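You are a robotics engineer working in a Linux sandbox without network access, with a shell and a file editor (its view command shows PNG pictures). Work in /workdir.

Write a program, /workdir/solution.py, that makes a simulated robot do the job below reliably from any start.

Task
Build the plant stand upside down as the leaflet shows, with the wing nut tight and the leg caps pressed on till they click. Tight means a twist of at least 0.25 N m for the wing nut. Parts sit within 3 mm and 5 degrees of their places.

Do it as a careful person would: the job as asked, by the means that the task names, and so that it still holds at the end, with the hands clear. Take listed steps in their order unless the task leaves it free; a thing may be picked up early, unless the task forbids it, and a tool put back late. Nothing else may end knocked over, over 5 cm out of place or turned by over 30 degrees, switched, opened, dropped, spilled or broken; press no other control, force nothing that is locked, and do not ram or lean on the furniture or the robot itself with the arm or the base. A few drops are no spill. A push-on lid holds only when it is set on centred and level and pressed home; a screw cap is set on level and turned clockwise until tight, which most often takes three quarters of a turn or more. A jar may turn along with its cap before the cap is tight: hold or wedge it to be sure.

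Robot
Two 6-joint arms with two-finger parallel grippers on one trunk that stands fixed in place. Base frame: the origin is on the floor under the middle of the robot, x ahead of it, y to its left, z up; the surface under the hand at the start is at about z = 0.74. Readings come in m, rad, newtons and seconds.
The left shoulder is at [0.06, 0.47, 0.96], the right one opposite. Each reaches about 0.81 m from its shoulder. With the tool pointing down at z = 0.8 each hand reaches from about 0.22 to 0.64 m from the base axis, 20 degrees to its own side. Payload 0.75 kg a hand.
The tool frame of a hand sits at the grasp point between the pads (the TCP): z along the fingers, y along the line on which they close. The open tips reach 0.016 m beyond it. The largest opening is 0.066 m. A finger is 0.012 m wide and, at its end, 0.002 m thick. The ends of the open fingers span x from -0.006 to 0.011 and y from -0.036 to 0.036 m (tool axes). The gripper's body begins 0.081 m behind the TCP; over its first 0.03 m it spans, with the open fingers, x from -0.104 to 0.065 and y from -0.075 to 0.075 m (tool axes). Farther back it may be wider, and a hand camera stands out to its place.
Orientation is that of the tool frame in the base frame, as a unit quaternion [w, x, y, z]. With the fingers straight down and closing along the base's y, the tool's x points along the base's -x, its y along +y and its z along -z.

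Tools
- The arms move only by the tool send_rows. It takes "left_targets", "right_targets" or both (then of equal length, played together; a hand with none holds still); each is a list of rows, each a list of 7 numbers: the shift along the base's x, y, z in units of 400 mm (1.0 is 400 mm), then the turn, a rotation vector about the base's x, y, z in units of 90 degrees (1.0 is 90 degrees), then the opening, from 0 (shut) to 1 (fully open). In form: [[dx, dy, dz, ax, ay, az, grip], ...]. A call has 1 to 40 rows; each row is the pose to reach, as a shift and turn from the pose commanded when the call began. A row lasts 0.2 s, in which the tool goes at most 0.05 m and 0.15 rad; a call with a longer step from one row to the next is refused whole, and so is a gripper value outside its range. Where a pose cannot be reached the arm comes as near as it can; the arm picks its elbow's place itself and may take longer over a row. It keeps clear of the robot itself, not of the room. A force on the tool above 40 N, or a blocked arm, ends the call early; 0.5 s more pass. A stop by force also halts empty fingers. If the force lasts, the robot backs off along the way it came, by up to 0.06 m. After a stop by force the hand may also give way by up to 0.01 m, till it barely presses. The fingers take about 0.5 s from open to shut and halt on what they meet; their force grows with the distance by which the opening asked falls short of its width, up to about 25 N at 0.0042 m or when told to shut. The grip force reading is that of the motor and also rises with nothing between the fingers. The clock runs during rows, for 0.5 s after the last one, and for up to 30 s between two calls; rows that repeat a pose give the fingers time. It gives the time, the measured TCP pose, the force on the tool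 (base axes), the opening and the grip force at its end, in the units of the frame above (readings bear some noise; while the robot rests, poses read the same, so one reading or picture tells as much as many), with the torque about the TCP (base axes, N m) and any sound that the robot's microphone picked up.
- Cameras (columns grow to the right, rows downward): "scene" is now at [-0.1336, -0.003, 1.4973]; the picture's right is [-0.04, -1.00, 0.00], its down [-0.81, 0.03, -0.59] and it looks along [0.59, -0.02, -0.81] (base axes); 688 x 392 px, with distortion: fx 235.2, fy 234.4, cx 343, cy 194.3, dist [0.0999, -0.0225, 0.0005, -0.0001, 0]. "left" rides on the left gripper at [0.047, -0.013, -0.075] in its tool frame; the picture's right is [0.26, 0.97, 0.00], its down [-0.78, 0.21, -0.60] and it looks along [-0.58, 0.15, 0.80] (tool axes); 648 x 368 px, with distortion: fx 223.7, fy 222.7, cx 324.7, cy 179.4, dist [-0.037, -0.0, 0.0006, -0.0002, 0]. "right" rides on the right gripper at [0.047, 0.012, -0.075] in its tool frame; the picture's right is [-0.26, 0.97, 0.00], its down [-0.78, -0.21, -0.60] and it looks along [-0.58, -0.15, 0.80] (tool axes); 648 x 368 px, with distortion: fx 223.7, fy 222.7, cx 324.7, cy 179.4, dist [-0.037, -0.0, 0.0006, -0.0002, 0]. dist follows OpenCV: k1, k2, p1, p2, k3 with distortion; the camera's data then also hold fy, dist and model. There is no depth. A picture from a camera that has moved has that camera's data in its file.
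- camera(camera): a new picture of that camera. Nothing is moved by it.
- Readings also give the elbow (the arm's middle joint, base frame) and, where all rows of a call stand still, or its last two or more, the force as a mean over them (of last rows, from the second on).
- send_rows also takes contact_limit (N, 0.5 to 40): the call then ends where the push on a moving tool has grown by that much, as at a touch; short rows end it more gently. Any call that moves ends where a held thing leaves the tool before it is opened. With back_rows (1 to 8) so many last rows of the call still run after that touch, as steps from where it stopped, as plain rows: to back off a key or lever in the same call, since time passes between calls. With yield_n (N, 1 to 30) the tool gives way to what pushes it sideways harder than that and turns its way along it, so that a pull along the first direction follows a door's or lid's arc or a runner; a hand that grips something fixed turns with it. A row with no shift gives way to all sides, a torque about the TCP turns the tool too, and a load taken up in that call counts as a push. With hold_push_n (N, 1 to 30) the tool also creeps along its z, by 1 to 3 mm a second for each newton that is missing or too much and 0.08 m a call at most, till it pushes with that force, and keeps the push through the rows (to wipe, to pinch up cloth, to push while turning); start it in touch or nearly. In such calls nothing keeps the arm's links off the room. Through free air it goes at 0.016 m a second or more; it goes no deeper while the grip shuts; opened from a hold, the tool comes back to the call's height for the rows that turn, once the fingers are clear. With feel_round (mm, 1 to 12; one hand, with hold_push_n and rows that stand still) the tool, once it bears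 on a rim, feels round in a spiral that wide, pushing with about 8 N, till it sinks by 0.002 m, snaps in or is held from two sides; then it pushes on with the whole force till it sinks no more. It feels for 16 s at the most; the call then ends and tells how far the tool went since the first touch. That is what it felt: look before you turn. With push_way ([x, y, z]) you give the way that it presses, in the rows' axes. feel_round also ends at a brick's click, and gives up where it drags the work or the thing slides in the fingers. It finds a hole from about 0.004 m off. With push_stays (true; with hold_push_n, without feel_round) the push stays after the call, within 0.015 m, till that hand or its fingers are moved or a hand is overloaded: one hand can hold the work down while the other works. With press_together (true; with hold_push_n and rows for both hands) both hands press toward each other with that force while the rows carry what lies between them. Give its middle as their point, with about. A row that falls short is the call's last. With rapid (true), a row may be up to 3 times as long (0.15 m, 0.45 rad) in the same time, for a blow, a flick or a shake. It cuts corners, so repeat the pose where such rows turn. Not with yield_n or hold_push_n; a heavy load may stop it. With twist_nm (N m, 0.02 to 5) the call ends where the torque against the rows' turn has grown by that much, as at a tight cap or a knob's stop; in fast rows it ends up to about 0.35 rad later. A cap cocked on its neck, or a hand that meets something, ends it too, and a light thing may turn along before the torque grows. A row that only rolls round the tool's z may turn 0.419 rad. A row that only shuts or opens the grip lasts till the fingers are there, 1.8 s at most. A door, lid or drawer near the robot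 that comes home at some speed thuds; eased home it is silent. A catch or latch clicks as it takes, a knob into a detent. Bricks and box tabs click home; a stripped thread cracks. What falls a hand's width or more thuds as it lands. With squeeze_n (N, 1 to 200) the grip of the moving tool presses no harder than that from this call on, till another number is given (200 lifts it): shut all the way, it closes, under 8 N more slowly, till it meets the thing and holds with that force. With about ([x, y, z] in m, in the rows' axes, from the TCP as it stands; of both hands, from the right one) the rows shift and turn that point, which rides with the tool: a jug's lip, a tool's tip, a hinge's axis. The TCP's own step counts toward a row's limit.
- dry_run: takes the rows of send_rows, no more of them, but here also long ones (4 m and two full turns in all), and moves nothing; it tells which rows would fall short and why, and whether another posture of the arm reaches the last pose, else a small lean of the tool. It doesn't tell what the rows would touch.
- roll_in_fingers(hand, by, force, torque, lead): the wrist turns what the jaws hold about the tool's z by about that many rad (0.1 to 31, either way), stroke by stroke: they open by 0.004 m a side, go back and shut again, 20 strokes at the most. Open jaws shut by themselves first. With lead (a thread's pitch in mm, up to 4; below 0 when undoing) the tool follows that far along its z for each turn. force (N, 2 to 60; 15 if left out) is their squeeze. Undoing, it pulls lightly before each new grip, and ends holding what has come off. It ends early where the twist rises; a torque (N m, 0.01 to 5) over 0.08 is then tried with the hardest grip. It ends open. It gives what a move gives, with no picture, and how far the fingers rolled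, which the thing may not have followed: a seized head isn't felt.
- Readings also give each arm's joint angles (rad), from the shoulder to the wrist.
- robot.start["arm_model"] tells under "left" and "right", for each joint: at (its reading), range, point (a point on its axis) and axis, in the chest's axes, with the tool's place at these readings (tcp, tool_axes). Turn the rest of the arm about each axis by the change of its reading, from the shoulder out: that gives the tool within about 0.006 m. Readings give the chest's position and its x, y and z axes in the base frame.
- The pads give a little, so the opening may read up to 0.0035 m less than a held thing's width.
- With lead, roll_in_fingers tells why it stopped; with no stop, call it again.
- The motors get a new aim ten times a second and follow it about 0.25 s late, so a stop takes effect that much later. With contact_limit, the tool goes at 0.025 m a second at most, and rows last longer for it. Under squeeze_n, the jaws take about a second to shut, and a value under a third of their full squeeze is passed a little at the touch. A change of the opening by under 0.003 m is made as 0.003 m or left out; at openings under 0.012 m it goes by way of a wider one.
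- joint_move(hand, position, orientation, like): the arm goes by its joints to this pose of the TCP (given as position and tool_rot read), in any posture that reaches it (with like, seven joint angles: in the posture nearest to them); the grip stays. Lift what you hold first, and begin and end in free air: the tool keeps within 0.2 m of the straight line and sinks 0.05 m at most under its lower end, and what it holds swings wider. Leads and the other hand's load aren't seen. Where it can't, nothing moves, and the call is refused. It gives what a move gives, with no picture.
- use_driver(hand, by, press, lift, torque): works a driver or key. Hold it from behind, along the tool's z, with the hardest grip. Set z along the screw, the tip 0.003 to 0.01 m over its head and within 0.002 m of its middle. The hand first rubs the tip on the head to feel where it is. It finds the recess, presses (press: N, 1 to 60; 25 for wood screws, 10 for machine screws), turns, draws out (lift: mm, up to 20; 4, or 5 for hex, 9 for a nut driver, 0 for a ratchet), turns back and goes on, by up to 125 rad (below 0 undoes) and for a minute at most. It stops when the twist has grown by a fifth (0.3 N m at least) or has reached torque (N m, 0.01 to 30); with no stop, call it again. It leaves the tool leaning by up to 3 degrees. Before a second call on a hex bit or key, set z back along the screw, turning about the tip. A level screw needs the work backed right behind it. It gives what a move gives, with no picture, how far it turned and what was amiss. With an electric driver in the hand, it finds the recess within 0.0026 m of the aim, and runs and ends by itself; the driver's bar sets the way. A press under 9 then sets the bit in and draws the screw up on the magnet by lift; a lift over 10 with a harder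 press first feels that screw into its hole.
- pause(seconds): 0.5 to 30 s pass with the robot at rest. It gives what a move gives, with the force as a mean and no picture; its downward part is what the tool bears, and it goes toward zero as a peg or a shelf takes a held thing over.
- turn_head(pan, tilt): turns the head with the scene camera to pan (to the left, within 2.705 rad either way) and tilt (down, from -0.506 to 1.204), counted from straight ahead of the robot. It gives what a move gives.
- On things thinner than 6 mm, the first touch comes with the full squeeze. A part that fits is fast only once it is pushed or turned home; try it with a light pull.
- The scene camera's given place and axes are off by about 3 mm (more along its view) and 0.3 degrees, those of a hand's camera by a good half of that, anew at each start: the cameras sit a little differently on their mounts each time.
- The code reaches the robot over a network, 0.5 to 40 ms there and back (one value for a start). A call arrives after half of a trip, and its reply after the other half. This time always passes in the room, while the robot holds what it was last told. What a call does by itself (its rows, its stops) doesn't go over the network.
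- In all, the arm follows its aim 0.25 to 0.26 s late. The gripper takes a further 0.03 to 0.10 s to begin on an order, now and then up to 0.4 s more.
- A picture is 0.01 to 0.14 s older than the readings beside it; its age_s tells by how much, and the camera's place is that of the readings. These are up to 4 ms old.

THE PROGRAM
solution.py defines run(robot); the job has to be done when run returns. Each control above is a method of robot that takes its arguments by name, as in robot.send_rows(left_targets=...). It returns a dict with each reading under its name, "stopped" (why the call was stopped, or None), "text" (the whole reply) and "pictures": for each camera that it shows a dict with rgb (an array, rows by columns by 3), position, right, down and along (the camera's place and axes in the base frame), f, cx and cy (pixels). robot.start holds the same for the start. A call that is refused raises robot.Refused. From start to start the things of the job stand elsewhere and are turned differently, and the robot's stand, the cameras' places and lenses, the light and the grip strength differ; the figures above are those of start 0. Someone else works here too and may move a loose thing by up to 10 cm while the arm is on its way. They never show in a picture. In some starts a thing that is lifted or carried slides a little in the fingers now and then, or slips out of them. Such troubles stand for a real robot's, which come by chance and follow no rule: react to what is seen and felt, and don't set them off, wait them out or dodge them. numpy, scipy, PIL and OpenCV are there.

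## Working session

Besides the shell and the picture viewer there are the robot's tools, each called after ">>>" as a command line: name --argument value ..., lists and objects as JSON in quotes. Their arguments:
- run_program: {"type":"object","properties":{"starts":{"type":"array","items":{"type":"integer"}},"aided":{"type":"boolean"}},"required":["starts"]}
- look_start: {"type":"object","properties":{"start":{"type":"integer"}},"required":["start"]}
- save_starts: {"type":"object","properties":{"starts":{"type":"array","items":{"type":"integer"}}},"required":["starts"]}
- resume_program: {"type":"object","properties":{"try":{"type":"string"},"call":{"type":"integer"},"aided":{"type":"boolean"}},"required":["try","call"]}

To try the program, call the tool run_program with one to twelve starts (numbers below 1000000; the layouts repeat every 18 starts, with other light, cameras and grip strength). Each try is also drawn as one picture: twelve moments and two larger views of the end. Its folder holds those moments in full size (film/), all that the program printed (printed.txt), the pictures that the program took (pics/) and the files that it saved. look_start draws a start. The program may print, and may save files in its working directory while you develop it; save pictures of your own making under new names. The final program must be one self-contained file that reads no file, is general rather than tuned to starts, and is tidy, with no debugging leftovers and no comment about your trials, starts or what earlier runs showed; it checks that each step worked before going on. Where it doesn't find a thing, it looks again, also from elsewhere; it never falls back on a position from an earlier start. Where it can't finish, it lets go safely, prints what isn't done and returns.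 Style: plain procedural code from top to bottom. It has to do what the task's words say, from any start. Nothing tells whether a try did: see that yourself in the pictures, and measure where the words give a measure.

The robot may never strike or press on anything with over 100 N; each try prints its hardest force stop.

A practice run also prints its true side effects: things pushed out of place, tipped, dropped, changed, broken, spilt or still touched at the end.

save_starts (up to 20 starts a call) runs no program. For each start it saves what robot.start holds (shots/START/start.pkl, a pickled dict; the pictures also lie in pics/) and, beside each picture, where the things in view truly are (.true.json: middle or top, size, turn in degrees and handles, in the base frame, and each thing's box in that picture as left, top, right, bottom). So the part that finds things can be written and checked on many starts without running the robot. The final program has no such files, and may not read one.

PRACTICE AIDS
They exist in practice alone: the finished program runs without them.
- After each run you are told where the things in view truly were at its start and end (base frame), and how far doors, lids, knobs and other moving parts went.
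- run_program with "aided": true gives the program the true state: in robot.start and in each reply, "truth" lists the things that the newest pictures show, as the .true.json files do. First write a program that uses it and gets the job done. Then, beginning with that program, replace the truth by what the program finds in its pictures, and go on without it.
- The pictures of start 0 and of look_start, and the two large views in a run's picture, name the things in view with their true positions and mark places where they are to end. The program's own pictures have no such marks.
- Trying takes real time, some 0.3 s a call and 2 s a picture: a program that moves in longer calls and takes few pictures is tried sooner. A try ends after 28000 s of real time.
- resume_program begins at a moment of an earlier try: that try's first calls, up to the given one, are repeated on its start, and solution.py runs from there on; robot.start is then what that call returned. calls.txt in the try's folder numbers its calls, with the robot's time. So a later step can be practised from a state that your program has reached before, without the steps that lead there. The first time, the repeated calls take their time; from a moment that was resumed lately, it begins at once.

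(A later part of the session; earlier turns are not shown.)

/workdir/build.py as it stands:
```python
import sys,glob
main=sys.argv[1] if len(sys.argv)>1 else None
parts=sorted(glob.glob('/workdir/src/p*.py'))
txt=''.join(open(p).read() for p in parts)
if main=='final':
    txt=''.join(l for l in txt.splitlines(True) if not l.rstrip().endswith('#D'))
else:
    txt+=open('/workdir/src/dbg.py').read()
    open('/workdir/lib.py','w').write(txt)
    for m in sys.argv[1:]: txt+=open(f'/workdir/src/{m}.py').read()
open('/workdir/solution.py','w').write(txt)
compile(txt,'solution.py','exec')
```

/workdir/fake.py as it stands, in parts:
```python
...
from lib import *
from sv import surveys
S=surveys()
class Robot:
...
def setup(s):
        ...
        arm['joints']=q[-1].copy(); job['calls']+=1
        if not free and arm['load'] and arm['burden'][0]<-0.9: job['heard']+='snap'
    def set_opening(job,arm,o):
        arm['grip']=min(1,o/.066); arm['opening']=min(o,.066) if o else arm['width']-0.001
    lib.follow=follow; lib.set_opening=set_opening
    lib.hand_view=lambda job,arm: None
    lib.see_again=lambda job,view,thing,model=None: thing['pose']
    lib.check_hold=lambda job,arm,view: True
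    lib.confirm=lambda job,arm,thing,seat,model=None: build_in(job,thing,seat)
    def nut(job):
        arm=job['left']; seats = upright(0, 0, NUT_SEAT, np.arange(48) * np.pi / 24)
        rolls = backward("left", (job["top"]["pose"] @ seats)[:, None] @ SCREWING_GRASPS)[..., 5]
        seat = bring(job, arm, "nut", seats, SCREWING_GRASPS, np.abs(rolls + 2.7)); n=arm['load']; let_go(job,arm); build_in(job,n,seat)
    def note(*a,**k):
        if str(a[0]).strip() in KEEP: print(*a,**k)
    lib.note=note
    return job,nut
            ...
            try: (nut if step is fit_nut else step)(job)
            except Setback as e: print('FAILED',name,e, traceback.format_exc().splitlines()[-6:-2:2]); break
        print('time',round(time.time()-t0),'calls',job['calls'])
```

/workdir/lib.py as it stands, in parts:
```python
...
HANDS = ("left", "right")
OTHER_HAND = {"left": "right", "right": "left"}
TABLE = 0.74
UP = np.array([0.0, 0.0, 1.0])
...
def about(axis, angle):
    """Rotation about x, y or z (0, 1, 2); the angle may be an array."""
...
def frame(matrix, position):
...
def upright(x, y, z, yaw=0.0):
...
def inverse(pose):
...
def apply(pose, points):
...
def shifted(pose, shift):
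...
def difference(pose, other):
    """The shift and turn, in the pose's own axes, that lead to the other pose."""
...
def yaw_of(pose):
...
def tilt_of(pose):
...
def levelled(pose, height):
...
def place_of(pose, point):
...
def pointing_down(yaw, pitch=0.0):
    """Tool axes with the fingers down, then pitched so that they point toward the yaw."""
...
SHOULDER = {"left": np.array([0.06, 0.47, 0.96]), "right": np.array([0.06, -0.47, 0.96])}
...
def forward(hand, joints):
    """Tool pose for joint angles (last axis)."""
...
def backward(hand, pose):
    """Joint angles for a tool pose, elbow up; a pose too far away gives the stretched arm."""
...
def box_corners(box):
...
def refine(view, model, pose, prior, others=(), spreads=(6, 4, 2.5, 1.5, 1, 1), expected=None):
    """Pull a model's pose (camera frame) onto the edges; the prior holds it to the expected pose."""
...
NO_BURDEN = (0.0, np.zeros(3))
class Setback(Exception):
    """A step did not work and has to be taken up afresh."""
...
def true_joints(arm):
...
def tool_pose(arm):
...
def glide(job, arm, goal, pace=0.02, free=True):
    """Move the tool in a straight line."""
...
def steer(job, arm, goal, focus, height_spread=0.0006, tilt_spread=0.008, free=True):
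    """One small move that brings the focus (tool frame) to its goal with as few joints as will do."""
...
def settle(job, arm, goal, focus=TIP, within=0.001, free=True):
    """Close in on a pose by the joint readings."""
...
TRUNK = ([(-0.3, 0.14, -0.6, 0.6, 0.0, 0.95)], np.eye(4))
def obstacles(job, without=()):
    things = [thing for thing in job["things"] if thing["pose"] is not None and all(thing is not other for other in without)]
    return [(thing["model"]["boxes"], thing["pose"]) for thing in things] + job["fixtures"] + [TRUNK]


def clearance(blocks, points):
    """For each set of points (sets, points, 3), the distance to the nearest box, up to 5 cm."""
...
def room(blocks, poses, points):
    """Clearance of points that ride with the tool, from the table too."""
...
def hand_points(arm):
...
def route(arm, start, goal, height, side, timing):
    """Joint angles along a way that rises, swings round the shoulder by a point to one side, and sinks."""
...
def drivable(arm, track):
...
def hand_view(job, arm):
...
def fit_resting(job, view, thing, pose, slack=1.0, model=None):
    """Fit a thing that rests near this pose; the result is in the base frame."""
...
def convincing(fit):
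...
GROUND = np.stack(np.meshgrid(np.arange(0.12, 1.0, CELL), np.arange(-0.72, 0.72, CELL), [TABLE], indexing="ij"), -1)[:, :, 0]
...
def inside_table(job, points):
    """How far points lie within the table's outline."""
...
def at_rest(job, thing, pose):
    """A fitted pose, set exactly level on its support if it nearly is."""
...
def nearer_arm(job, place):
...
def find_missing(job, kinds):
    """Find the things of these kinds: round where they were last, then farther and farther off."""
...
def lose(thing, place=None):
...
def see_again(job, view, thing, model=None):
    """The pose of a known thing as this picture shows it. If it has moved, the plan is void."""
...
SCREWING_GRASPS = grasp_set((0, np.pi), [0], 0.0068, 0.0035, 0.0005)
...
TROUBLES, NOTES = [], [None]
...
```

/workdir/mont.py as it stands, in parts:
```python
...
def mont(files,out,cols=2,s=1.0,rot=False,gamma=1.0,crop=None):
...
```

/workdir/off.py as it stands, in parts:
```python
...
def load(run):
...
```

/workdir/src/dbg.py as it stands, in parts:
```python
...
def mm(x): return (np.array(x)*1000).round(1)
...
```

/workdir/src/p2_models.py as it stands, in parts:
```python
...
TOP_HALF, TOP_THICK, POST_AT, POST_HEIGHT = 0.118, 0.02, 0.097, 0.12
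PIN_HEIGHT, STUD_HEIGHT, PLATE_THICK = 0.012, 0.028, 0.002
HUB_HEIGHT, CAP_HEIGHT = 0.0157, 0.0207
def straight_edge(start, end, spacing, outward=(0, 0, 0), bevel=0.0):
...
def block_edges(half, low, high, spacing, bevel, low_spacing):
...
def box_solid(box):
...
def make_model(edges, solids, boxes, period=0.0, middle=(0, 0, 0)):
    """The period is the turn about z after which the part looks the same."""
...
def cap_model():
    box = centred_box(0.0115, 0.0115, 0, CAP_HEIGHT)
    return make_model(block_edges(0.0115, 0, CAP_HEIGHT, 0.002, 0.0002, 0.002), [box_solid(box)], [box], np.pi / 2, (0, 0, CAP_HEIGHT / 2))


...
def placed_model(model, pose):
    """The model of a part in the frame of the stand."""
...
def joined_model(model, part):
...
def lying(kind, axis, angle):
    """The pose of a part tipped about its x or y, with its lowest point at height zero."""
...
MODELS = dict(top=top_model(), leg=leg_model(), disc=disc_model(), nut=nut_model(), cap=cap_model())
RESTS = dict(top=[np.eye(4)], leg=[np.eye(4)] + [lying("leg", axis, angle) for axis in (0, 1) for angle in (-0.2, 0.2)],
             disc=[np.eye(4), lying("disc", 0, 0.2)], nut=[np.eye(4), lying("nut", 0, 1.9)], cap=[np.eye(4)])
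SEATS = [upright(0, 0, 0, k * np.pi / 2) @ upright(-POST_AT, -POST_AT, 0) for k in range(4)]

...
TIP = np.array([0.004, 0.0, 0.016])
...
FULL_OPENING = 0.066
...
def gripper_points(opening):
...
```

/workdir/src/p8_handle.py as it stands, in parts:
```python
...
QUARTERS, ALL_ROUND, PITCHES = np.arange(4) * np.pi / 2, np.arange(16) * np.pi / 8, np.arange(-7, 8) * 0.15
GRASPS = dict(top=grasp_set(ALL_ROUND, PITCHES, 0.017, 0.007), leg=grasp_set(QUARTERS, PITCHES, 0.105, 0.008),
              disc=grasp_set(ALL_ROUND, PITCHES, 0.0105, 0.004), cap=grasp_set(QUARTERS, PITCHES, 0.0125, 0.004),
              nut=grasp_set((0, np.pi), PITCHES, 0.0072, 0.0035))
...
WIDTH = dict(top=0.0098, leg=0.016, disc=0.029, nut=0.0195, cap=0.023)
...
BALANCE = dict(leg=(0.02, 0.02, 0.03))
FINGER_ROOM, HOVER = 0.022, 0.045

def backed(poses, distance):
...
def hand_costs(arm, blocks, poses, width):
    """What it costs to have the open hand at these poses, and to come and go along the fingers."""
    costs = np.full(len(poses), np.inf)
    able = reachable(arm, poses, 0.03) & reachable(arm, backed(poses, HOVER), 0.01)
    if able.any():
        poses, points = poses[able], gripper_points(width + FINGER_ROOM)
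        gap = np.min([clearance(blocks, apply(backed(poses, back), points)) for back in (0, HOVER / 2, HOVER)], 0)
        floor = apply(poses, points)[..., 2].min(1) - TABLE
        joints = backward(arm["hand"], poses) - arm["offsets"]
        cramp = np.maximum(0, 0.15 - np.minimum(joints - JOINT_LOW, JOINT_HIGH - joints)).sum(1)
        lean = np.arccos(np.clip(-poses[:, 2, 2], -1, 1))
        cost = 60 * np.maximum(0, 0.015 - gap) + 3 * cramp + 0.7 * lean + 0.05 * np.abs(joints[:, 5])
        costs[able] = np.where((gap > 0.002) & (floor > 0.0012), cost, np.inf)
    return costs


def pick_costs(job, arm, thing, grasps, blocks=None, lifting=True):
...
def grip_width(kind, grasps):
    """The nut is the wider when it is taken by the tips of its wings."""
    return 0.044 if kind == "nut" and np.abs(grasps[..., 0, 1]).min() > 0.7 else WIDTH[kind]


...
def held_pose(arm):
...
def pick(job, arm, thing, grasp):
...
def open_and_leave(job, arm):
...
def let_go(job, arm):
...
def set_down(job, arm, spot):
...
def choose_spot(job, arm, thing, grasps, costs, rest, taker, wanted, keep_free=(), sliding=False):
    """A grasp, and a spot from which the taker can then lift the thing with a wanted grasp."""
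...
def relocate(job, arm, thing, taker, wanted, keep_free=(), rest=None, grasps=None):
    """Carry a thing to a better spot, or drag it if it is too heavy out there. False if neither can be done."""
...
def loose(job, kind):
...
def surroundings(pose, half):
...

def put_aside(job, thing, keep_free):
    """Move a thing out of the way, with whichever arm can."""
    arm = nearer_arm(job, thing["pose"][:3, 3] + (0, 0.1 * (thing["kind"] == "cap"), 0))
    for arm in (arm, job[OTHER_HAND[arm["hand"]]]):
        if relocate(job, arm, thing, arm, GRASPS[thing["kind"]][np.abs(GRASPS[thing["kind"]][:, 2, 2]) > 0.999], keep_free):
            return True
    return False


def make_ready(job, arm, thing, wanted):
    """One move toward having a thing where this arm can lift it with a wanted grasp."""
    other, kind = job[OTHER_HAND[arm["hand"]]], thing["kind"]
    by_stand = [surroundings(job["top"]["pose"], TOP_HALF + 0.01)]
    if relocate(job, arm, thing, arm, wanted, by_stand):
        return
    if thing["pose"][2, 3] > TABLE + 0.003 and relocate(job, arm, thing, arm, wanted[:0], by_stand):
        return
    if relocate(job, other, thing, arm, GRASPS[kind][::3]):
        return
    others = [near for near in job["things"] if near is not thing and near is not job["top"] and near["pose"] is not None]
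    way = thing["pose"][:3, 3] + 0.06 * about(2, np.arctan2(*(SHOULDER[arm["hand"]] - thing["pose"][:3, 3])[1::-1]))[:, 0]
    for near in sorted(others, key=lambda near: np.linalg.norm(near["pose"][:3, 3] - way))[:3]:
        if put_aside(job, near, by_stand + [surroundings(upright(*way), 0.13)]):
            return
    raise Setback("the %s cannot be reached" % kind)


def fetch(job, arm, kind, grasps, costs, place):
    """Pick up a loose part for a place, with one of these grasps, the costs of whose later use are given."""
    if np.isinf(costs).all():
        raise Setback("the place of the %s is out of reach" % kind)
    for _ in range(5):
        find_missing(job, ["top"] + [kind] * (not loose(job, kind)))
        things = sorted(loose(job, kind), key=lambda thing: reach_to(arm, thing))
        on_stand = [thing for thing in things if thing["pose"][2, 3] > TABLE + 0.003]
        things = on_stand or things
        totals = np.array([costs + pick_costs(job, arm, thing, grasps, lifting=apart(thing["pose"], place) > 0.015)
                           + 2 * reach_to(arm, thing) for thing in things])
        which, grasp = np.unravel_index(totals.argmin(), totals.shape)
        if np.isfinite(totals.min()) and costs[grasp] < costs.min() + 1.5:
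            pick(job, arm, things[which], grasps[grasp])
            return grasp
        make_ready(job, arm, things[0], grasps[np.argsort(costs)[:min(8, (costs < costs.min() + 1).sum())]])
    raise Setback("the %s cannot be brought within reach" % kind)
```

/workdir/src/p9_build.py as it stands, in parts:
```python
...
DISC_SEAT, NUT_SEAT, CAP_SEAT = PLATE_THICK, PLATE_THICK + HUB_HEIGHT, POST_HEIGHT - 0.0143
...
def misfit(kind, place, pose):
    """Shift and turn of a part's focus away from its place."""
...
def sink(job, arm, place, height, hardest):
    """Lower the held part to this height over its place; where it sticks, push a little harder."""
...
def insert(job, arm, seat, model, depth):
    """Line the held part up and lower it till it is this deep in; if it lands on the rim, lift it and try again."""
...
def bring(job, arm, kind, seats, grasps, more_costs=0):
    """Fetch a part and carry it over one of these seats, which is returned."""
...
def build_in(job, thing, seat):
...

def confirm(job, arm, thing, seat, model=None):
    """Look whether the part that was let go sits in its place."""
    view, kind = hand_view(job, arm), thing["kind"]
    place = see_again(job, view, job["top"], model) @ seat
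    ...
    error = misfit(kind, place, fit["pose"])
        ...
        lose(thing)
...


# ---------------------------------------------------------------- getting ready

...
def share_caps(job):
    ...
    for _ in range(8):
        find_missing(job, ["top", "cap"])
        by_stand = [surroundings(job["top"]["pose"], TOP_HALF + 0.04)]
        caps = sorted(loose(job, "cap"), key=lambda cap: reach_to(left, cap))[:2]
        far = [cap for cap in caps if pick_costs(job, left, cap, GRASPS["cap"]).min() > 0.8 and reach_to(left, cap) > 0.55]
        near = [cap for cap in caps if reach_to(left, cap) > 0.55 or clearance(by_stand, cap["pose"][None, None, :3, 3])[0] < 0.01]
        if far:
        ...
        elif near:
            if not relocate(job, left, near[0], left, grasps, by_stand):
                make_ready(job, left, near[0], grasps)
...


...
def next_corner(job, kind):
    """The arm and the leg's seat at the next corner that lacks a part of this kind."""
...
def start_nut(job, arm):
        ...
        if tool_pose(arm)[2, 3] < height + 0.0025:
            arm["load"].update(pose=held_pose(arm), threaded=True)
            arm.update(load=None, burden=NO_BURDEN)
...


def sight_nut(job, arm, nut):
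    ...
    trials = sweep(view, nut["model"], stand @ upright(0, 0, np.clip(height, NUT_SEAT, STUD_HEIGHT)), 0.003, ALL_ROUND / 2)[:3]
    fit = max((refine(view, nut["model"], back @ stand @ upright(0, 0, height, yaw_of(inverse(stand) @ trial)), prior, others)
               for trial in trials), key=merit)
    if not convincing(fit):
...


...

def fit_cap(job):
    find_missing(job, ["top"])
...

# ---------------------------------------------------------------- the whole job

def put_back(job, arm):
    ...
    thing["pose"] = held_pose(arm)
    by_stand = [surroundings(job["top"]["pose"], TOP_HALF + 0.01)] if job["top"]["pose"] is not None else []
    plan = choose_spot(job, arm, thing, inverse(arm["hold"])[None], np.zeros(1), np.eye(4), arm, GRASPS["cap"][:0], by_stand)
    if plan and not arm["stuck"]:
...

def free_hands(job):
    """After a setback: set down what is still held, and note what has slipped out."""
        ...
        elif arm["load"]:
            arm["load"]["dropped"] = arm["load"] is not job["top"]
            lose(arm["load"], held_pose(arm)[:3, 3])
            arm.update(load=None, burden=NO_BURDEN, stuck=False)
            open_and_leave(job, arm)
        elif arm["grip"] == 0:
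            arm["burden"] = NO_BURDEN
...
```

```bash
cd /workdir && python - <<'EOF'
p='src/p2_models.py'; s=open(p).read()
s=s.replace('''    return make_model(block_edges(0.0115, 0, CAP_HEIGHT, 0.002, 0.0002, 0.002), [box_solid(box)], [box], np.pi / 2, (0, 0, CAP_HEIGHT / 2))''',
'''    mouth = [straight_edge(turn @ (0.0085, -0.0085, 0), turn @ (0.0085, 0.0085, 0), 0.002) for turn in about(2, np.arange(4) * np.pi / 2)]
    edges = block_edges(0.0115, 0, CAP_HEIGHT, 0.002, 0.0002, 0.002) + mouth
    return make_model(edges, [box_solid(box)], [box], np.pi / 2, (0, 0, CAP_HEIGHT / 2))''')
s=s.replace('''nut=[np.eye(4), lying("nut", 0, 1.9)], cap=[np.eye(4)])''','''nut=[np.eye(4), lying("nut", 0, 1.9)],
             cap=[np.eye(4), lying("cap", 0, np.pi / 2), lying("cap", 0, np.pi)])''')
open(p,'w').write(s)

p='src/p8_handle.py'; s=open(p).read()
s=s.replace('''def make_ready(job, arm, thing, wanted):''','''def tipping_grasps(job, thing):
    """Grasps that close along the axis about which a fallen cap or nut has tipped: the nut by the tips of its wings."""
    pose = thing["pose"]
    yaw, pitch = (grid.ravel() for grid in np.meshgrid((-np.pi / 2, np.pi / 2), np.arange(-13, 20) * 0.05))
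    axes = pointing_down(np.arctan2(pose[1, 0], pose[0, 0]) + yaw, pitch)
    poses = frame(axes, place_of(pose, UP * TIPPING_HEIGHT[thing["kind"]]) - axes @ (TIP - UP * 0.004))
    floor = max(TABLE, apply(pose, thing["model"]["edges"][:, :3])[:, 2].min())
    lowest = apply(poses, gripper_points(0.03)[:4])[..., 2].min(1)
    return inverse(pose) @ shifted(poses, np.outer(np.maximum(0, floor + 0.0015 - lowest), UP))


def tip_over(job, arm, thing, rest):
    """Pick a thing up with the hand leaning one way and set it down with the hand leaning the other."""
    grasps = tipping_grasps(job, thing)
    able = apply(rest @ grasps, gripper_points(0.06))[..., 2].min(1) > 0.0015
    plan = choose_spot(job, arm, thing, grasps[able], pick_costs(job, arm, thing, grasps[able]), rest, arm, grasps[:0], by_stand(job))
    if plan:
        note(" tip", arm["hand"], thing["kind"], "to", plan[1][:3, 3].round(3))  #D
        pick(job, arm, thing, plan[0])
        set_down(job, arm, plan[1])
        thing["dropped"] = True
        lose(thing)
    return plan is not None, grasps, able


def set_upright(job, thing):
    """One move toward having a fallen cap or nut upright again: tip it, or take it to where that can be done."""
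    kind, tilt = thing["kind"], np.arctan2(thing["pose"][2, 1], thing["pose"][2, 2]) % (2 * np.pi)
    arm = nearer_arm(job, thing["pose"][:3, 3])
    for arm in (arm, job[OTHER_HAND[arm["hand"]]]):
        for turn in (1.45, 1.3):
            done, grasps, able = tip_over(job, arm, thing, lying(kind, 0, tilt - turn))
            if done:
                return
        if relocate(job, arm, thing, arm, grasps[able], by_stand(job), lying(kind, 0, tilt), grasps):
            return
    clear_round(job, arm, thing)


def take_stock(job, kinds):
    """Find the things of these kinds, and set up those that have fallen over."""
    for _ in range(6):
        find_missing(job, kinds)
        fallen = [thing for kind in kinds for thing in loose(job, kind) if tilt_of(thing["pose"]) > 1]
        if not fallen:
            return
        set_upright(job, fallen[0])
    raise Setback("the %s does not stand up" % fallen[0]["kind"])


def clear_round(job, arm, thing):
    """Move away what stands nearest to a thing on the side of the arm."""
    others = [near for near in job["things"] if near is not thing and near is not job["top"] and near["pose"] is not None]
    way = thing["pose"][:3, 3] + 0.06 * about(2, np.arctan2(*(SHOULDER[arm["hand"]] - thing["pose"][:3, 3])[1::-1]))[:, 0]
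    for near in sorted(others, key=lambda near: np.linalg.norm(near["pose"][:3, 3] - way))[:3]:
        if np.linalg.norm(near["pose"][:3, 3] - way) < 0.17 and put_aside(job, near, by_stand(job) + [surroundings(upright(*way), 0.13)]):
            return
    raise Setback("the %s cannot be reached" % thing["kind"])


def make_ready(job, arm, thing, wanted):''')
a=s.index('    other, kind = job[OTHER_HAND[arm["hand"]]], thing["kind"]\n    by_stand'); b=s.index('def fetch(')
s=s[:a]+'''    if relocate(job, arm, thing, arm, wanted, by_stand(job)):
        return
    if thing["pose"][2, 3] > TABLE + 0.003 and relocate(job, arm, thing, arm, wanted[:0], by_stand(job)):
        return
    if not relocate(job, job[OTHER_HAND[arm["hand"]]], thing, arm, GRASPS[thing["kind"]][::3]):
        clear_round(job, arm, thing)


'''+s[b:]
s=s.replace('''def put_aside(job''','''def by_stand(job, margin=0.01):
    return [surroundings(job["top"]["pose"], TOP_HALF + margin)] if job["top"]["pose"] is not None else []


def put_aside(job''')
s=s.replace('''FINGER_ROOM, HOVER''','''TIPPING_HEIGHT = dict(nut=0.0165, cap=CAP_HEIGHT / 2)
FINGER_ROOM, HOVER''',1)
s=s.replace('''        find_missing(job, ["top"] + [kind] * (not loose(job, kind)))''','''        take_stock(job, ["top", kind])''')
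s=s.replace('''    return 0.044 if kind == "nut" and np.abs(grasps[..., 0, 1]).min() > 0.7 else WIDTH[kind]''','''    return 0.048 if kind == "nut" and np.all(np.abs(grasps[..., 0, 1]) > 0.7) else WIDTH[kind]''')
s=s.replace("points = poses[able], gripper_points(width + FINGER_ROOM)","points = poses[able], gripper_points(min(FULL_OPENING, width + FINGER_ROOM))")
open(p,'w').write(s)

p='src/p9_build.py'; s=open(p).read()
s=s.replace('''        find_missing(job, ["top", "cap"])
        by_stand = [surroundings(job["top"]["pose"], TOP_HALF + 0.04)]
''','''        take_stock(job, ["top", "cap"])
''')
s=s.replace('clearance(by_stand, cap["pose"]','clearance(by_stand(job, 0.04), cap["pose"]').replace('grasps, by_stand):','grasps, by_stand(job, 0.04)):')
s=s.replace('''    by_stand = [surroundings(job["top"]["pose"], TOP_HALF + 0.01)] if job["top"]["pose"] is not None else []
''','').replace('GRASPS["cap"][:0], by_stand)','GRASPS["cap"][:0], by_stand(job))')
s=s.replace('''            arm["load"].update(pose=held_pose(arm), threaded=True)''','''            arm["load"].update(pose=levelled(held_pose(arm), TABLE + TOP_THICK + STUD_HEIGHT - 0.001), threaded=True)''')
s=s.replace('''    fit = max((refine(view, nut["model"], back @ stand @ upright(0, 0, height, yaw_of(inverse(stand) @ trial)), prior, others)
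               for trial in trials), key=merit)''','''    fit = max((refine(view, nut["model"], back @ stand @ upright(0, 0, height + more, yaw_of(inverse(stand) @ trial)), prior, others)
               for trial in trials for more in (0.001, -0.002)), key=merit)''')
a=s.index('def fit_cap('); b=s.index('# ---------------------------------------------------------------- the whole job')
s=s[:a]+'''def press(job, arm, pushes):
    """Push straight down, harder and harder, till the click is heard."""
    for push in pushes:
        if "snap" not in job["heard"]:
            arm["burden"] = (-push / 9.81, TIP)
            steer(job, arm, shifted(tool_pose(arm), -UP * 0.002), TIP, free=False)
            note("  press", push, mm(place_of(tool_pose(arm), TIP)), arm["force"], job["heard"])  #D


def press_with_tips(job, arm, cap):
    """Press a cap that sits loose on its post with the shut fingertips."""
    goal = cap["pose"] @ upright(0, 0, CAP_HEIGHT) @ frame(inverse(cap["pose"])[:3, :3] @ tool_pose(arm)[:3, :3], np.zeros(3)) @ frame(np.eye(3), -TIP)
    set_opening(job, arm, 0.008)
    glide(job, arm, shifted(goal, UP * 0.005))
    settle(job, arm, shifted(goal, UP * 0.005))
    press(job, arm, (3, 3, 6, 10, 15, 20, 24, 28, 32))
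    arm["burden"] = NO_BURDEN
    glide(job, arm, backed(tool_pose(arm), HOVER))


def fit_cap(job):
    find_missing(job, ["top"])
    arm, corner = next_corner(job, "cap")
    model = joined_model(job["top"]["model"], dict(placed_model(MODELS["leg"], corner), solids=[], boxes=[]))
    seat = bring(job, arm, "cap", corner @ upright(0, 0, CAP_SEAT, QUARTERS), GRASPS["cap"])
    cap, job["heard"] = arm["load"], ""
    try:
        sink(job, arm, insert(job, arm, seat, model, 0.004), 0, 3)
        press(job, arm, (10, 15, 20, 24, 28))
        let_go(job, arm)
        if "snap" not in job["heard"]:
            inspect(job, arm, cap, seat)
            press_with_tips(job, arm, cap)
    except Setback:
        if "snap" not in job["heard"]:
            raise
        arm["load"] = None
    error = inspect(job, arm, cap, seat) if "snap" not in job["heard"] else np.zeros(6)
    note("  cap", mm(inspect(job, arm, cap, seat)))  #D
    if np.abs(error[:3]).max() > 0.001:
        raise Setback("the cap has not clicked")
    build_in(job, cap, seat)


'''+s[b:]
a=s.index('def confirm('); b=s.index('# ---------------------------------------------------------------- getting ready')
s=s[:a]+'''def inspect(job, arm, thing, seat):
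    """Look how far the part that was let go is from its seat."""
    view, kind = hand_view(job, arm), thing["kind"]
    stand = see_again(job, view, job["top"])
    fit = max((fit_resting(job, view, thing, pose, 2) for pose in (stand @ seat, thing["pose"])), key=merit)
    note(" inspect", kind, fit["count"], round(fit["share"], 2), mm(misfit(kind, stand @ seat, fit["pose"])), "call", job["calls"])  #D
    if not convincing(fit):
        thing["dropped"] = True
        lose(thing)
        raise Setback("the %s is not in its place" % kind)
    thing["pose"] = fit["pose"]
    return misfit(kind, stand @ seat, fit["pose"])


def confirm(job, arm, thing, seat):
    error = inspect(job, arm, thing, seat)
    if np.abs(error[:3]).max() > 0.0022 or np.hypot(*error[3:5]) > 0.045:
        raise Setback("the %s is not right down" % thing["kind"])
    build_in(job, thing, seat)


'''+s[b:]
s=s.replace('''            arm["load"]["dropped"] = arm["load"] is not job["top"]
            lose(arm["load"], held_pose(arm)[:3, 3])
            arm.update(load=None, burden=NO_BURDEN, stuck=False)
            open_and_leave(job, arm)
''','''            look_below(job, arm)
''')
s=s.replace('''def free_hands(job):''','''def look_below(job, arm):
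    """What has slipped out may lie right below the fingers, on its seat even; if not, it has to be looked for."""
    thing, pose = arm["load"], held_pose(arm)
    thing.update(dropped=thing is not job["top"], pose=pose)
    lose(thing)
    arm.update(load=None, burden=NO_BURDEN, stuck=False)
    open_and_leave(job, arm)
    view = hand_view(job, arm)
    fit = max((fit_resting(job, view, thing, shifted(pose, -UP * fall), 3) for fall in np.arange(0, 0.04, 0.006)), key=merit)
    note("  below", fit["count"], round(fit["share"], 2), mm(difference(pose, fit["pose"])))  #D
    if convincing(fit) and fit["share"] > 0.75 and (thing["kind"] != "cap" or fit["pose"][2, 3] > TABLE + POST_HEIGHT):
        thing["pose"] = at_rest(job, thing, fit["pose"])


def free_hands(job):''')
open(p,'w').write(s)
s=open('fake.py').read()
s=s.replace("    lib.confirm=","    lib.inspect=lambda *a: np.zeros(6)\n    lib.confirm=")
open('fake.py','w').write(s)
EOF
python build.py xrun; (timeout 560 python fake.py 18 19 20 21 22 23 24 25 26 > v/f1.txt 2>&1 &  timeout 560 python fake.py 27 28 29 30 31 32 33 34 35 > v/f2.txt 2>&1; wait); cat v/f1.txt v/f2.txt | grep -v "bring.*\(cap\|disc\|nut\)" | cut -c1-150
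```

```text
# 18
site [0.39 0.  ] 0.607 now inf ['leg', 'leg']
 relocate left leg to [0.419 0.323 0.74 ]
site [0.39 0.  ] 0.607 now inf ['leg']
 relocate left leg to [0.382 0.476 0.74 ]
site [0.39 0.  ] 0.607 now inf []
 relocate right cap to [ 0.33  -0.002  0.76 ]
 relocate right cap to [0.388 0.06  0.76 ]
 relocate left cap to [0.344 0.204 0.74 ]
 relocate left cap to [0.54  0.204 0.74 ]
 bring left leg cost 1.21 torque 8.1 r 0.528
 bring left leg cost 0.77 torque 7.2 r 0.457
 bring right leg cost 2.7 torque 9.2 r 0.602
 bring right leg cost 0.7 torque 7.0 r 0.44
tight way right -0.0061
time 18 calls 218
# 19
site [0.38 0.01] 0.56 now inf ['leg', 'leg']
 relocate left leg to [0.349 0.338 0.74 ]
site [0.38 0.01] 0.56 now inf ['leg']
FAILED placing the top the way for the top cannot be cleared ['  File "/workdir/fake.py", line 48, in <module>', '         ~~~~~~~~~~~~~~~~~~~~~~~~~~~
time 2 calls 10
# 20
site [0.43 0.03] 0.624 now inf ['leg']
 relocate left leg to [0.479 0.501 0.74 ]
site [0.43 0.03] 0.624 now inf []
 relocate right cap to [0.373 0.011 0.76 ]
 relocate right cap to [0.411 0.087 0.76 ]
 relocate left cap to [0.4   0.232 0.74 ]
 relocate left cap to [0.456 0.26  0.74 ]
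 bring left leg cost 2.19 torque 9.0 r 0.573
 drag left leg to [0.537 0.248 0.74 ]
 bring left leg cost 0.89 torque 6.5 r 0.44
 bring right leg cost 3.22 torque 9.6 r 0.62
 bring right leg cost 0.65 torque 7.8 r 0.487
time 11 calls 220
# 21
site [0.39 0.03] 0.569 now inf ['leg']
 relocate left leg to [0.488 0.423 0.74 ]
site [0.39 0.03] 0.569 now inf []
 relocate right cap to [0.33  0.024 0.76 ]
 relocate right cap to [ 0.396 -0.03   0.76 ]
 relocate left cap to [0.428 0.232 0.74 ]
 relocate left cap to [0.372 0.428 0.74 ]
 bring left leg cost 2.1 torque 8.9 r 0.57
 bring left leg cost 0.77 torque 6.5 r 0.415
 bring right leg cost 2.0 torque 8.8 r 0.567
 drag right leg to [ 0.552 -0.416  0.74 ]
tight way right -0.0002
 bring right leg cost 0.69 torque 7.6 r 0.474
 relocate left nut to [0.596 0.344 0.74 ]
time 12 calls 228
# 22
site [0.4 0. ] 0.584 now inf ['leg', 'cap']
 relocate left leg to [0.532 0.41  0.74 ]
site [0.4 0. ] 0.584 now inf ['cap']
 relocate left cap to [0.316 0.204 0.74 ]
site [0.4 0. ] 0.584 now inf []
 relocate right cap to [0.341 0.011 0.76 ]
 relocate left cap to [0.4   0.204 0.74 ]
 bring left leg cost 2.02 torque 8.8 r 0.562
 relocate left cap to [0.316 0.288 0.74 ]
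 relocate left nut to [0.54  0.344 0.74 ]
 drag left leg to [0.517 0.209 0.74 ]
 bring left leg cost 0.87 torque 6.6 r 0.448
 bring right leg cost 2.44 torque 9.1 r 0.582
 bring right leg cost 0.65 torque 7.1 r 0.445
time 11 calls 228
# 23
site [0.36 0.  ] 0.545 now 0.633 ['leg', 'leg']
 relocate right leg to [ 0.407 -0.342  0.74 ]
site [0.36 0.  ] 0.545 now 0.633 ['leg']
 relocate right leg to [ 0.533 -0.514  0.74 ]
site [0.36 0.  ] 0.545 now 0.633 []
 relocate right cap to [ 0.302 -0.016  0.76 ]
 relocate right cap to [ 0.376 -0.058  0.76 ]
 relocate left cap to [0.428 0.204 0.74 ]
 relocate left cap to [0.428 0.344 0.74 ]
 bring left leg cost 1.6 torque 8.5 r 0.546
 bring left leg cost 0.98 torque 7.0 r 0.427
 bring right leg cost 1.55 torque 8.5 r 0.546
 bring right leg cost 0.67 torque 6.7 r 0.426
time 8 calls 216
# 24
site [0.37 0.  ] 0.552 now 0.572 []
 relocate right cap to [0.312 0.016 0.76 ]
 relocate left cap to [0.456 0.344 0.74 ]
 relocate left cap to [0.316 0.372 0.74 ]
 bring left leg cost 1.96 torque 8.8 r 0.554
 bring left leg cost 0.78 torque 6.8 r 0.432
 bring right leg cost 1.72 torque 8.6 r 0.553
 bring right leg cost 0.68 torque 6.8 r 0.432
time 7 calls 185
# 25
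missing cap
site [0.4 0.1] 0.588 now 0.659 []
 relocate right cap to [ 0.288 -0.02   0.74 ]
 relocate right cap to [0.344 0.121 0.76 ]
 relocate left cap to [0.456 0.316 0.74 ]
 relocate left cap to [0.512 0.316 0.74 ]
 bring left leg cost 3.04 torque 9.0 r 0.59
 bring left leg cost 0.94 torque 6.8 r 0.399
 bring right leg cost 2.66 torque 9.4 r 0.582
 relocate right leg to [ 0.51  -0.333  0.74 ]
 bring right leg cost 1.82 torque 8.6 r 0.568
time 7 calls 205
# 26
site [ 0.37 -0.01] 0.555 now 0.605 []
 relocate right cap to [0.311 0.001 0.76 ]
 relocate right cap to [ 0.359 -0.069  0.76 ]
 relocate left cap to [0.288 0.204 0.74 ]
 relocate left cap to [0.4   0.344 0.74 ]
 bring left leg cost 1.71 torque 8.5 r 0.546
 bring left leg cost 0.76 torque 7.0 r 0.443
 bring right leg cost 1.81 torque 8.6 r 0.552
 drag right leg to [ 0.534 -0.255  0.74 ]
tight way right -0.0006
 bring right leg cost 0.66 torque 6.6 r 0.421
time 14 calls 205
# 27
site [0.37 0.01] 0.555 now inf ['leg', 'leg']
 relocate left leg to [0.336 0.31  0.74 ]
site [0.37 0.01] 0.555 now inf ['leg']
 relocate left leg to [0.474 0.294 0.74 ]
site [0.37 0.01] 0.555 now inf []
 relocate right cap to [ 0.311 -0.001  0.76 ]
 relocate right cap to [ 0.381 -0.049  0.76 ]
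 relocate left cap to [0.456 0.232 0.74 ]
 relocate left cap to [0.428 0.428 0.74 ]
 bring left leg cost 1.83 torque 8.6 r 0.556
 bring left leg cost 0.79 torque 6.6 r 0.421
 bring right leg cost 1.7 torque 8.5 r 0.546
 bring right leg cost 0.7 torque 7.0 r 0.444
time 8 calls 217
# 28
site [0.41 0.05] 0.584 now inf ['leg']
 relocate left leg to [0.365 0.353 0.74 ]
site [0.41 0.05] 0.584 now inf []
 relocate right cap to [0.359 0.018 0.76 ]
 relocate right cap to [ 0.442 -0.001  0.76 ]
 relocate left cap to [0.484 0.26  0.74 ]
 relocate left cap to [0.428 0.428 0.74 ]
 bring left leg cost 2.4 torque 9.1 r 0.582
 drag left leg to [0.547 0.497 0.74 ]
 bring left leg cost 0.74 torque 6.5 r 0.414
 bring right leg cost 2.38 torque 9.2 r 0.586
 drag right leg to [ 0.575 -0.421  0.74 ]
 bring right leg cost 0.75 torque 7.9 r 0.506
time 13 calls 237
# 29
site [0.36 0.  ] 0.547 now inf []
 relocate right cap to [ 0.302 -0.015  0.76 ]
 relocate right cap to [0.345 0.058 0.76 ]
 relocate left cap to [0.288 0.26  0.74 ]
 relocate left cap to [0.344 0.316 0.74 ]
 bring left leg cost 1.7 torque 8.5 r 0.548
 bring left leg cost 0.79 torque 6.7 r 0.426
 bring right leg cost 1.52 torque 8.4 r 0.544
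 bring right leg cost 0.66 torque 6.7 r 0.427
FAILED the wing nut there is no free way for the left arm ['    ~~~~~^^^^^^^^^^^^^^^^', '    track = find_way(job, arm, goal)']
time 8 calls 125
# 30
site [0.4  0.04] 0.577 now inf []
 relocate right cap to [0.34  0.035 0.76 ]
 relocate right cap to [ 0.405 -0.02   0.76 ]
 relocate left cap to [0.344 0.26  0.74 ]
 relocate left cap to [0.428 0.26  0.74 ]
 bring left leg cost 2.22 torque 9.0 r 0.574
 bring left leg cost 1.19 torque 6.0 r 0.407
 bring right leg cost 2.24 torque 9.1 r 0.579
FAILED a leg the leg cannot be reached ['  File "/workdir/lib.py", line 1540, in make_ready', '    ~~~~~~~~~~~^^^^^^^^^^^^^^^^^']
time 5 calls 95
# 31
site [0.38 0.04] 0.563 now 0.592 []
 relocate right cap to [0.32  0.035 0.76 ]
 relocate right cap to [ 0.385 -0.02   0.76 ]
 relocate left cap to [0.344 0.344 0.74 ]
 relocate left cap to [0.54 0.4  0.74]
 bring left leg cost 1.9 torque 8.7 r 0.555
 bring left leg cost 0.81 torque 6.3 r 0.401
 bring right leg cost 1.94 torque 8.8 r 0.564
 bring right leg cost 0.67 torque 7.7 r 0.482
 relocate left nut to [0.484 0.316 0.74 ]
time 7 calls 204
# 32
site [0.36 0.01] 0.547 now inf ['leg', 'cap']
 relocate left leg to [0.446 0.406 0.74 ]
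site [0.36 0.01] 0.547 now inf ['cap']
 relocate right cap to [ 0.316 -0.216  0.74 ]
site [0.36 0.01] 0.547 now inf []
 relocate right cap to [ 0.302 -0.003  0.76 ]
 relocate right cap to [0.347 0.068 0.76 ]
 relocate left cap to [0.4   0.232 0.74 ]
 relocate left cap to [0.288 0.288 0.74 ]
 bring left leg cost 1.57 torque 8.4 r 0.544
 bring left leg cost 1.47 torque 7.3 r 0.42
 bring right leg cost 1.63 torque 8.5 r 0.544
 bring right leg cost 0.67 torque 6.9 r 0.436
time 8 calls 219
# 33
site [ 0.37 -0.02] 0.554 now inf ['cap']
 relocate right cap to [ 0.344 -0.244  0.74 ]
site [ 0.37 -0.02] 0.554 now inf []
 relocate right cap to [ 0.311 -0.01   0.76 ]
 relocate right cap to [0.38  0.039 0.76 ]
 relocate left cap to [0.344 0.204 0.74 ]
 relocate left cap to [0.428 0.204 0.74 ]
 bring left leg cost 1.81 torque 8.6 r 0.555
 drag left leg to [0.527 0.315 0.74 ]
tight way left -0.0002
tight way left -0.0
 bring left leg cost 0.75 torque 7.2 r 0.452
 bring right leg cost 1.71 torque 8.5 r 0.548
 drag right leg to [ 0.525 -0.331  0.74 ]
 bring right leg cost 0.66 torque 6.5 r 0.412
time 18 calls 231
# 34
site [ 0.36 -0.01] 0.545 now 0.589 []
 relocate right cap to [0.301 0.002 0.76 ]
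 relocate right cap to [ 0.348 -0.069  0.76 ]
 relocate left cap to [0.316 0.204 0.74 ]
 relocate left cap to [0.484 0.204 0.74 ]
 bring left leg cost 1.65 torque 8.5 r 0.546
 bring left leg cost 0.77 torque 6.9 r 0.437
 bring right leg cost 1.58 torque 8.5 r 0.546
 bring right leg cost 0.98 torque 7.1 r 0.419
time 9 calls 195
# 35
site [ 0.38 -0.01] 0.579 now inf ['leg']
 relocate left leg to [0.395 0.383 0.74 ]
site [ 0.38 -0.01] 0.579 now inf []
 relocate right cap to [ 0.32  -0.006  0.76 ]
 relocate right cap to [0.384 0.05  0.76 ]
 relocate left cap to [0.372 0.204 0.74 ]
 relocate left cap to [0.288 0.204 0.74 ]
 bring left leg cost 1.51 torque 8.3 r 0.537
 drag left leg to [0.59  0.408 0.74 ]
 bring left leg cost 0.91 torque 7.5 r 0.457
 bring right leg cost 2.32 torque 9.0 r 0.577
 bring right leg cost 0.65 torque 6.7 r 0.425
 relocate left nut to [0.568 0.288 0.74 ]
time 12 calls 236
```

```bash
cd /workdir && cat > plan.py <<'EOF'
from lib import *
def plot(job,title='',extra=()):
    S=560; im=np.full((int(.85*S),int(1.44*S),3),255,np.uint8)
    def px(P): return np.c_[(0.72-P[:,1])*S,(0.85-P[:,0])*S].astype(np.int32)
    g=GROUND.reshape(-1,3); g=g[(inside_table(job,g)>0)&(g[:,0]<0.849)]; q=px(g); q[:,0]=np.clip(q[:,0],0,im.shape[1]-1)
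    for d in ((0,0),(0,-1),(-1,0),(-1,-1)): im[q[:,1]+d[0],q[:,0]+d[1]]=(215,240,215)
    for boxes,pose in job['fixtures']+[TRUNK]: cv2.polylines(im,[cv2.convexHull(px(apply(pose,box_corners(boxes[0]))))],True,(150,150,150))
    for t in job['things']:
        if t['pose'] is None: continue
        for b in t['model']['boxes']: cv2.polylines(im,[cv2.convexHull(px(apply(t['pose'],box_corners(b))))],True,dict(top=(0,90,160),leg=(0,170,200),disc=(80,80,80),nut=(255,0,0),cap=(0,0,0))[t['kind']])
    for h in HANDS:
        for r in (0.01,0.3,0.5,0.6): cv2.circle(im,tuple(map(int,px(SHOULDER[h][None])[0])),int(r*S),(255,200,200))
    for P in extra:
        for p in px(P): cv2.circle(im,tuple(map(int,p)),1,(0,0,255),-1)
    cv2.putText(im,title,(5,20),0,0.6,(0,0,255),1)
    return im
EOF
python - <<'EOF'
s=open('/workdir/fake.py').read()
s=s.replace('''print('FAILED',name,e, traceback.format_exc().splitlines()[-6:-2:2]); break''','''print('FAILED',name,e,[f.name for f in traceback.extract_tb(e.__traceback__)]); lib.NOTES[0]=1; pickle.dump({k:v for k,v in job.items() if k!='robot'},open(f'v/fail{s}.pkl','wb')); cv2.imwrite(f'v/fail{s}.png',plot(job,f'{s} {e}')); break''')
s=s.replace("from sv import surveys","from sv import surveys\nfrom plan import plot")
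open('/workdir/fake.py','w').write(s)
EOF
python fake.py 19 29 30 | grep FAILED; python -c "
from mont import mont
mont(['v/fail19.png','v/fail29.png','v/fail30.png'],'v/a.png',2)"
```

```text
FAILED placing the top the way for the top cannot be cleared ['<module>', 'place_top']
FAILED the wing nut there is no free way for the left arm ['<module>', 'nut', 'bring', 'fetch', 'pick', 'take_hold', 'travel', 'drive', 'find_way']
FAILED a leg the leg cannot be reached ['<module>', 'fit_leg', 'bring', 'fetch', 'make_ready', 'clear_round']
```

View /workdir/v/a.png

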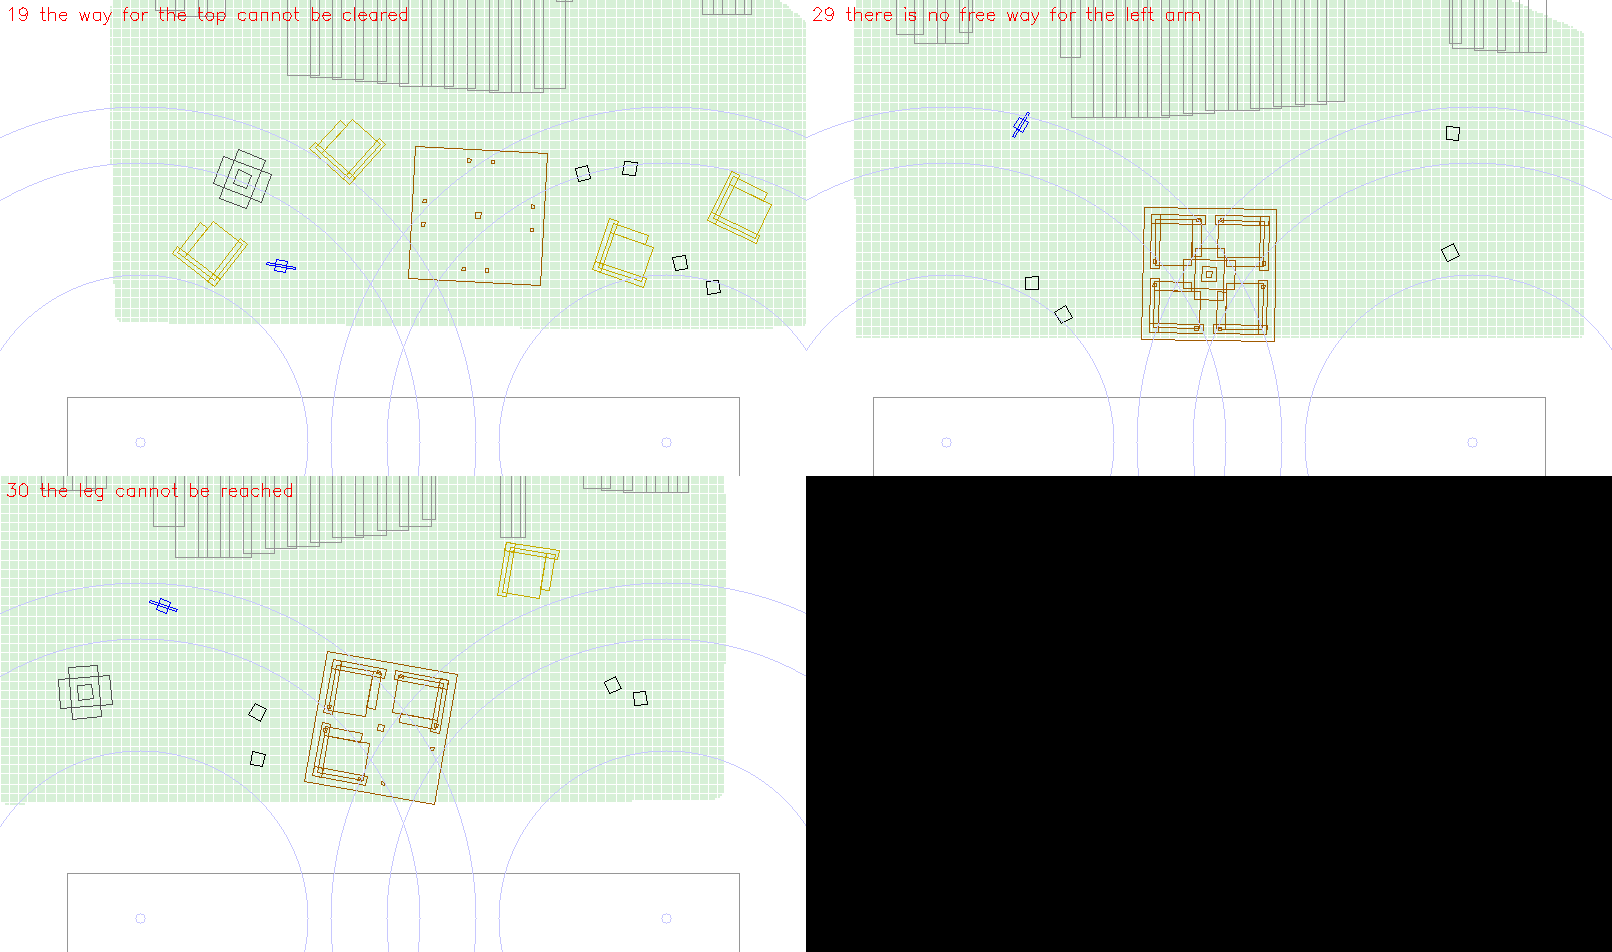

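```bash
cd /workdir && cat > a7.py <<'EOF'
from lib import *
job=pickle.load(open('v/fail29.pkl','rb')); arm=job['left']; nut=loose(job,'nut')[0]
print(arm['joints'], tool_pose(arm)[:3,3])
c=pick_costs(job,arm,nut,SCREWING_GRASPS); print(c)
for g in SCREWING_GRASPS:
    goal=backed(nut['pose']@g,HOVER); end=backward('left',goal); print(end, backward('left',nut['pose']@g))
    for h in (0,0.035,0.07,0.11):
        tr=route(arm,true_joints(arm),end,h,np.zeros(3),(0.12,0.88)); print(h,drivable(arm,tr),tr.min(0),tr.max(0),mm(room(obstacles(job),forward('left',tr),hand_points(arm))))
EOF
python a7.py
```

```text
[-1.0036  0.8816  0.9415 -0.0002  1.3162  0.1919] [ 0.361  -0.0026  0.8302]
[0.4806 0.5796]
[-0.2323  1.0374  0.7254  0.      1.3788  0.3087] [-0.2323  1.1043  0.7459  0.      1.2914  0.3087]
0 True [-1.0036  0.8816  0.6946 -0.0002  1.3162  0.1919] [-0.2323  1.0374  0.9415  0.      1.4383  0.3087] [ 32.4  32.4  32.4  30.8  26.2  19.4   2.6  -0.7   4.8   6.   -6.1   4.9  22.   36.7  27.5  12.6  -1.3  -8.5 -21.7 -13.6 -13.5   7.3  10.5  10.5  10.5]
0.035 True [-1.0036  0.8464  0.6197 -0.0002  1.3162  0.1919] [-0.2323  1.0374  0.9415  0.      1.5349  0.3087] [32.4 42.9 50.  50.  50.  33.3 15.3  1.9  7.2  6.  -6.1  6.9 29.2 43.3 27.6 12.8  2.3  2.3 -8.  -7.2 -2.   7.3 10.5 10.5 10.5]
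0.07 True [-1.0036  0.8247  0.55   -0.0002  1.3162  0.1919] [-0.2323  1.0374  0.9415  0.      1.6288  0.3087] [32.4 50.  50.  50.  50.  47.6 28.4 12.7 10.6  9.5  4.2 18.3 39.6 50.  45.5 30.6 16.7  3.8 -8.  -6.6 -1.5  8.1 10.5 10.5 10.5]
0.11 True [-1.0036  0.8217  0.55   -0.0002  1.3162  0.1919] [-0.2323  1.0374  0.9415  0.      1.6985  0.3087] [32.4 50.  50.  50.  50.  50.  50.  45.8 45.3 45.  44.2 47.4 50.  50.  50.  37.7 25.6 15.4  9.4 10.1 11.1 16.2 11.2 10.5 10.5]
[-0.2318  1.0315  0.7372  0.      1.3729 -2.8324] [-0.2318  1.0986  0.7574  0.      1.2856 -2.8324]
0 True [-1.0036  0.8816  0.707  -0.0002  1.3162 -2.8324] [-0.2318  1.0315  0.9415  0.      1.4323  0.1919] [ 32.4  32.4  32.4  30.9  26.2  29.7  17.9   1.3  -2.9   6.7  19.9  31.2  32.5  39.2  32.7  24.2  21.1   0.7 -14.3   9.3  21.6  24.5  23.9  23.   16.8]
0.035 True [-1.0036  0.8464  0.6341 -0.0002  1.3162 -2.8324] [-0.2318  1.0315  0.9415  0.      1.5279  0.1919] [32.4 42.9 50.  50.  50.  38.5 22.2  2.2 -2.9  6.7 20.7 36.2 50.  46.  32.8 24.3 21.2  2.4 -0.3  9.5 21.7 24.6 23.9 23.9 16.8]
0.07 True [-1.0036  0.8246  0.55   -0.0002  1.3162 -2.8324] [-0.2318  1.0315  0.9415  0.      1.6288  0.1919] [32.4 50.  50.  50.  50.  49.1 29.4  9.9  4.2  7.9 23.9 41.9 50.  50.  49.6 42.2 39.1 18.7 -0.3 15.9 35.6 43.2 25.2 23.9 16.8]
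0.11 True [-1.0036  0.8217  0.55   -0.0002  1.3162 -2.8324] [-0.2318  1.0315  0.9415  0.      1.6985  0.1919] [32.4 50.  50.  50.  50.  50.  50.  45.1 44.2 44.7 50.  50.  50.  50.  50.  48.5 46.6 28.1 12.8 26.3 47.  50.  42.  23.9 16.8]
```

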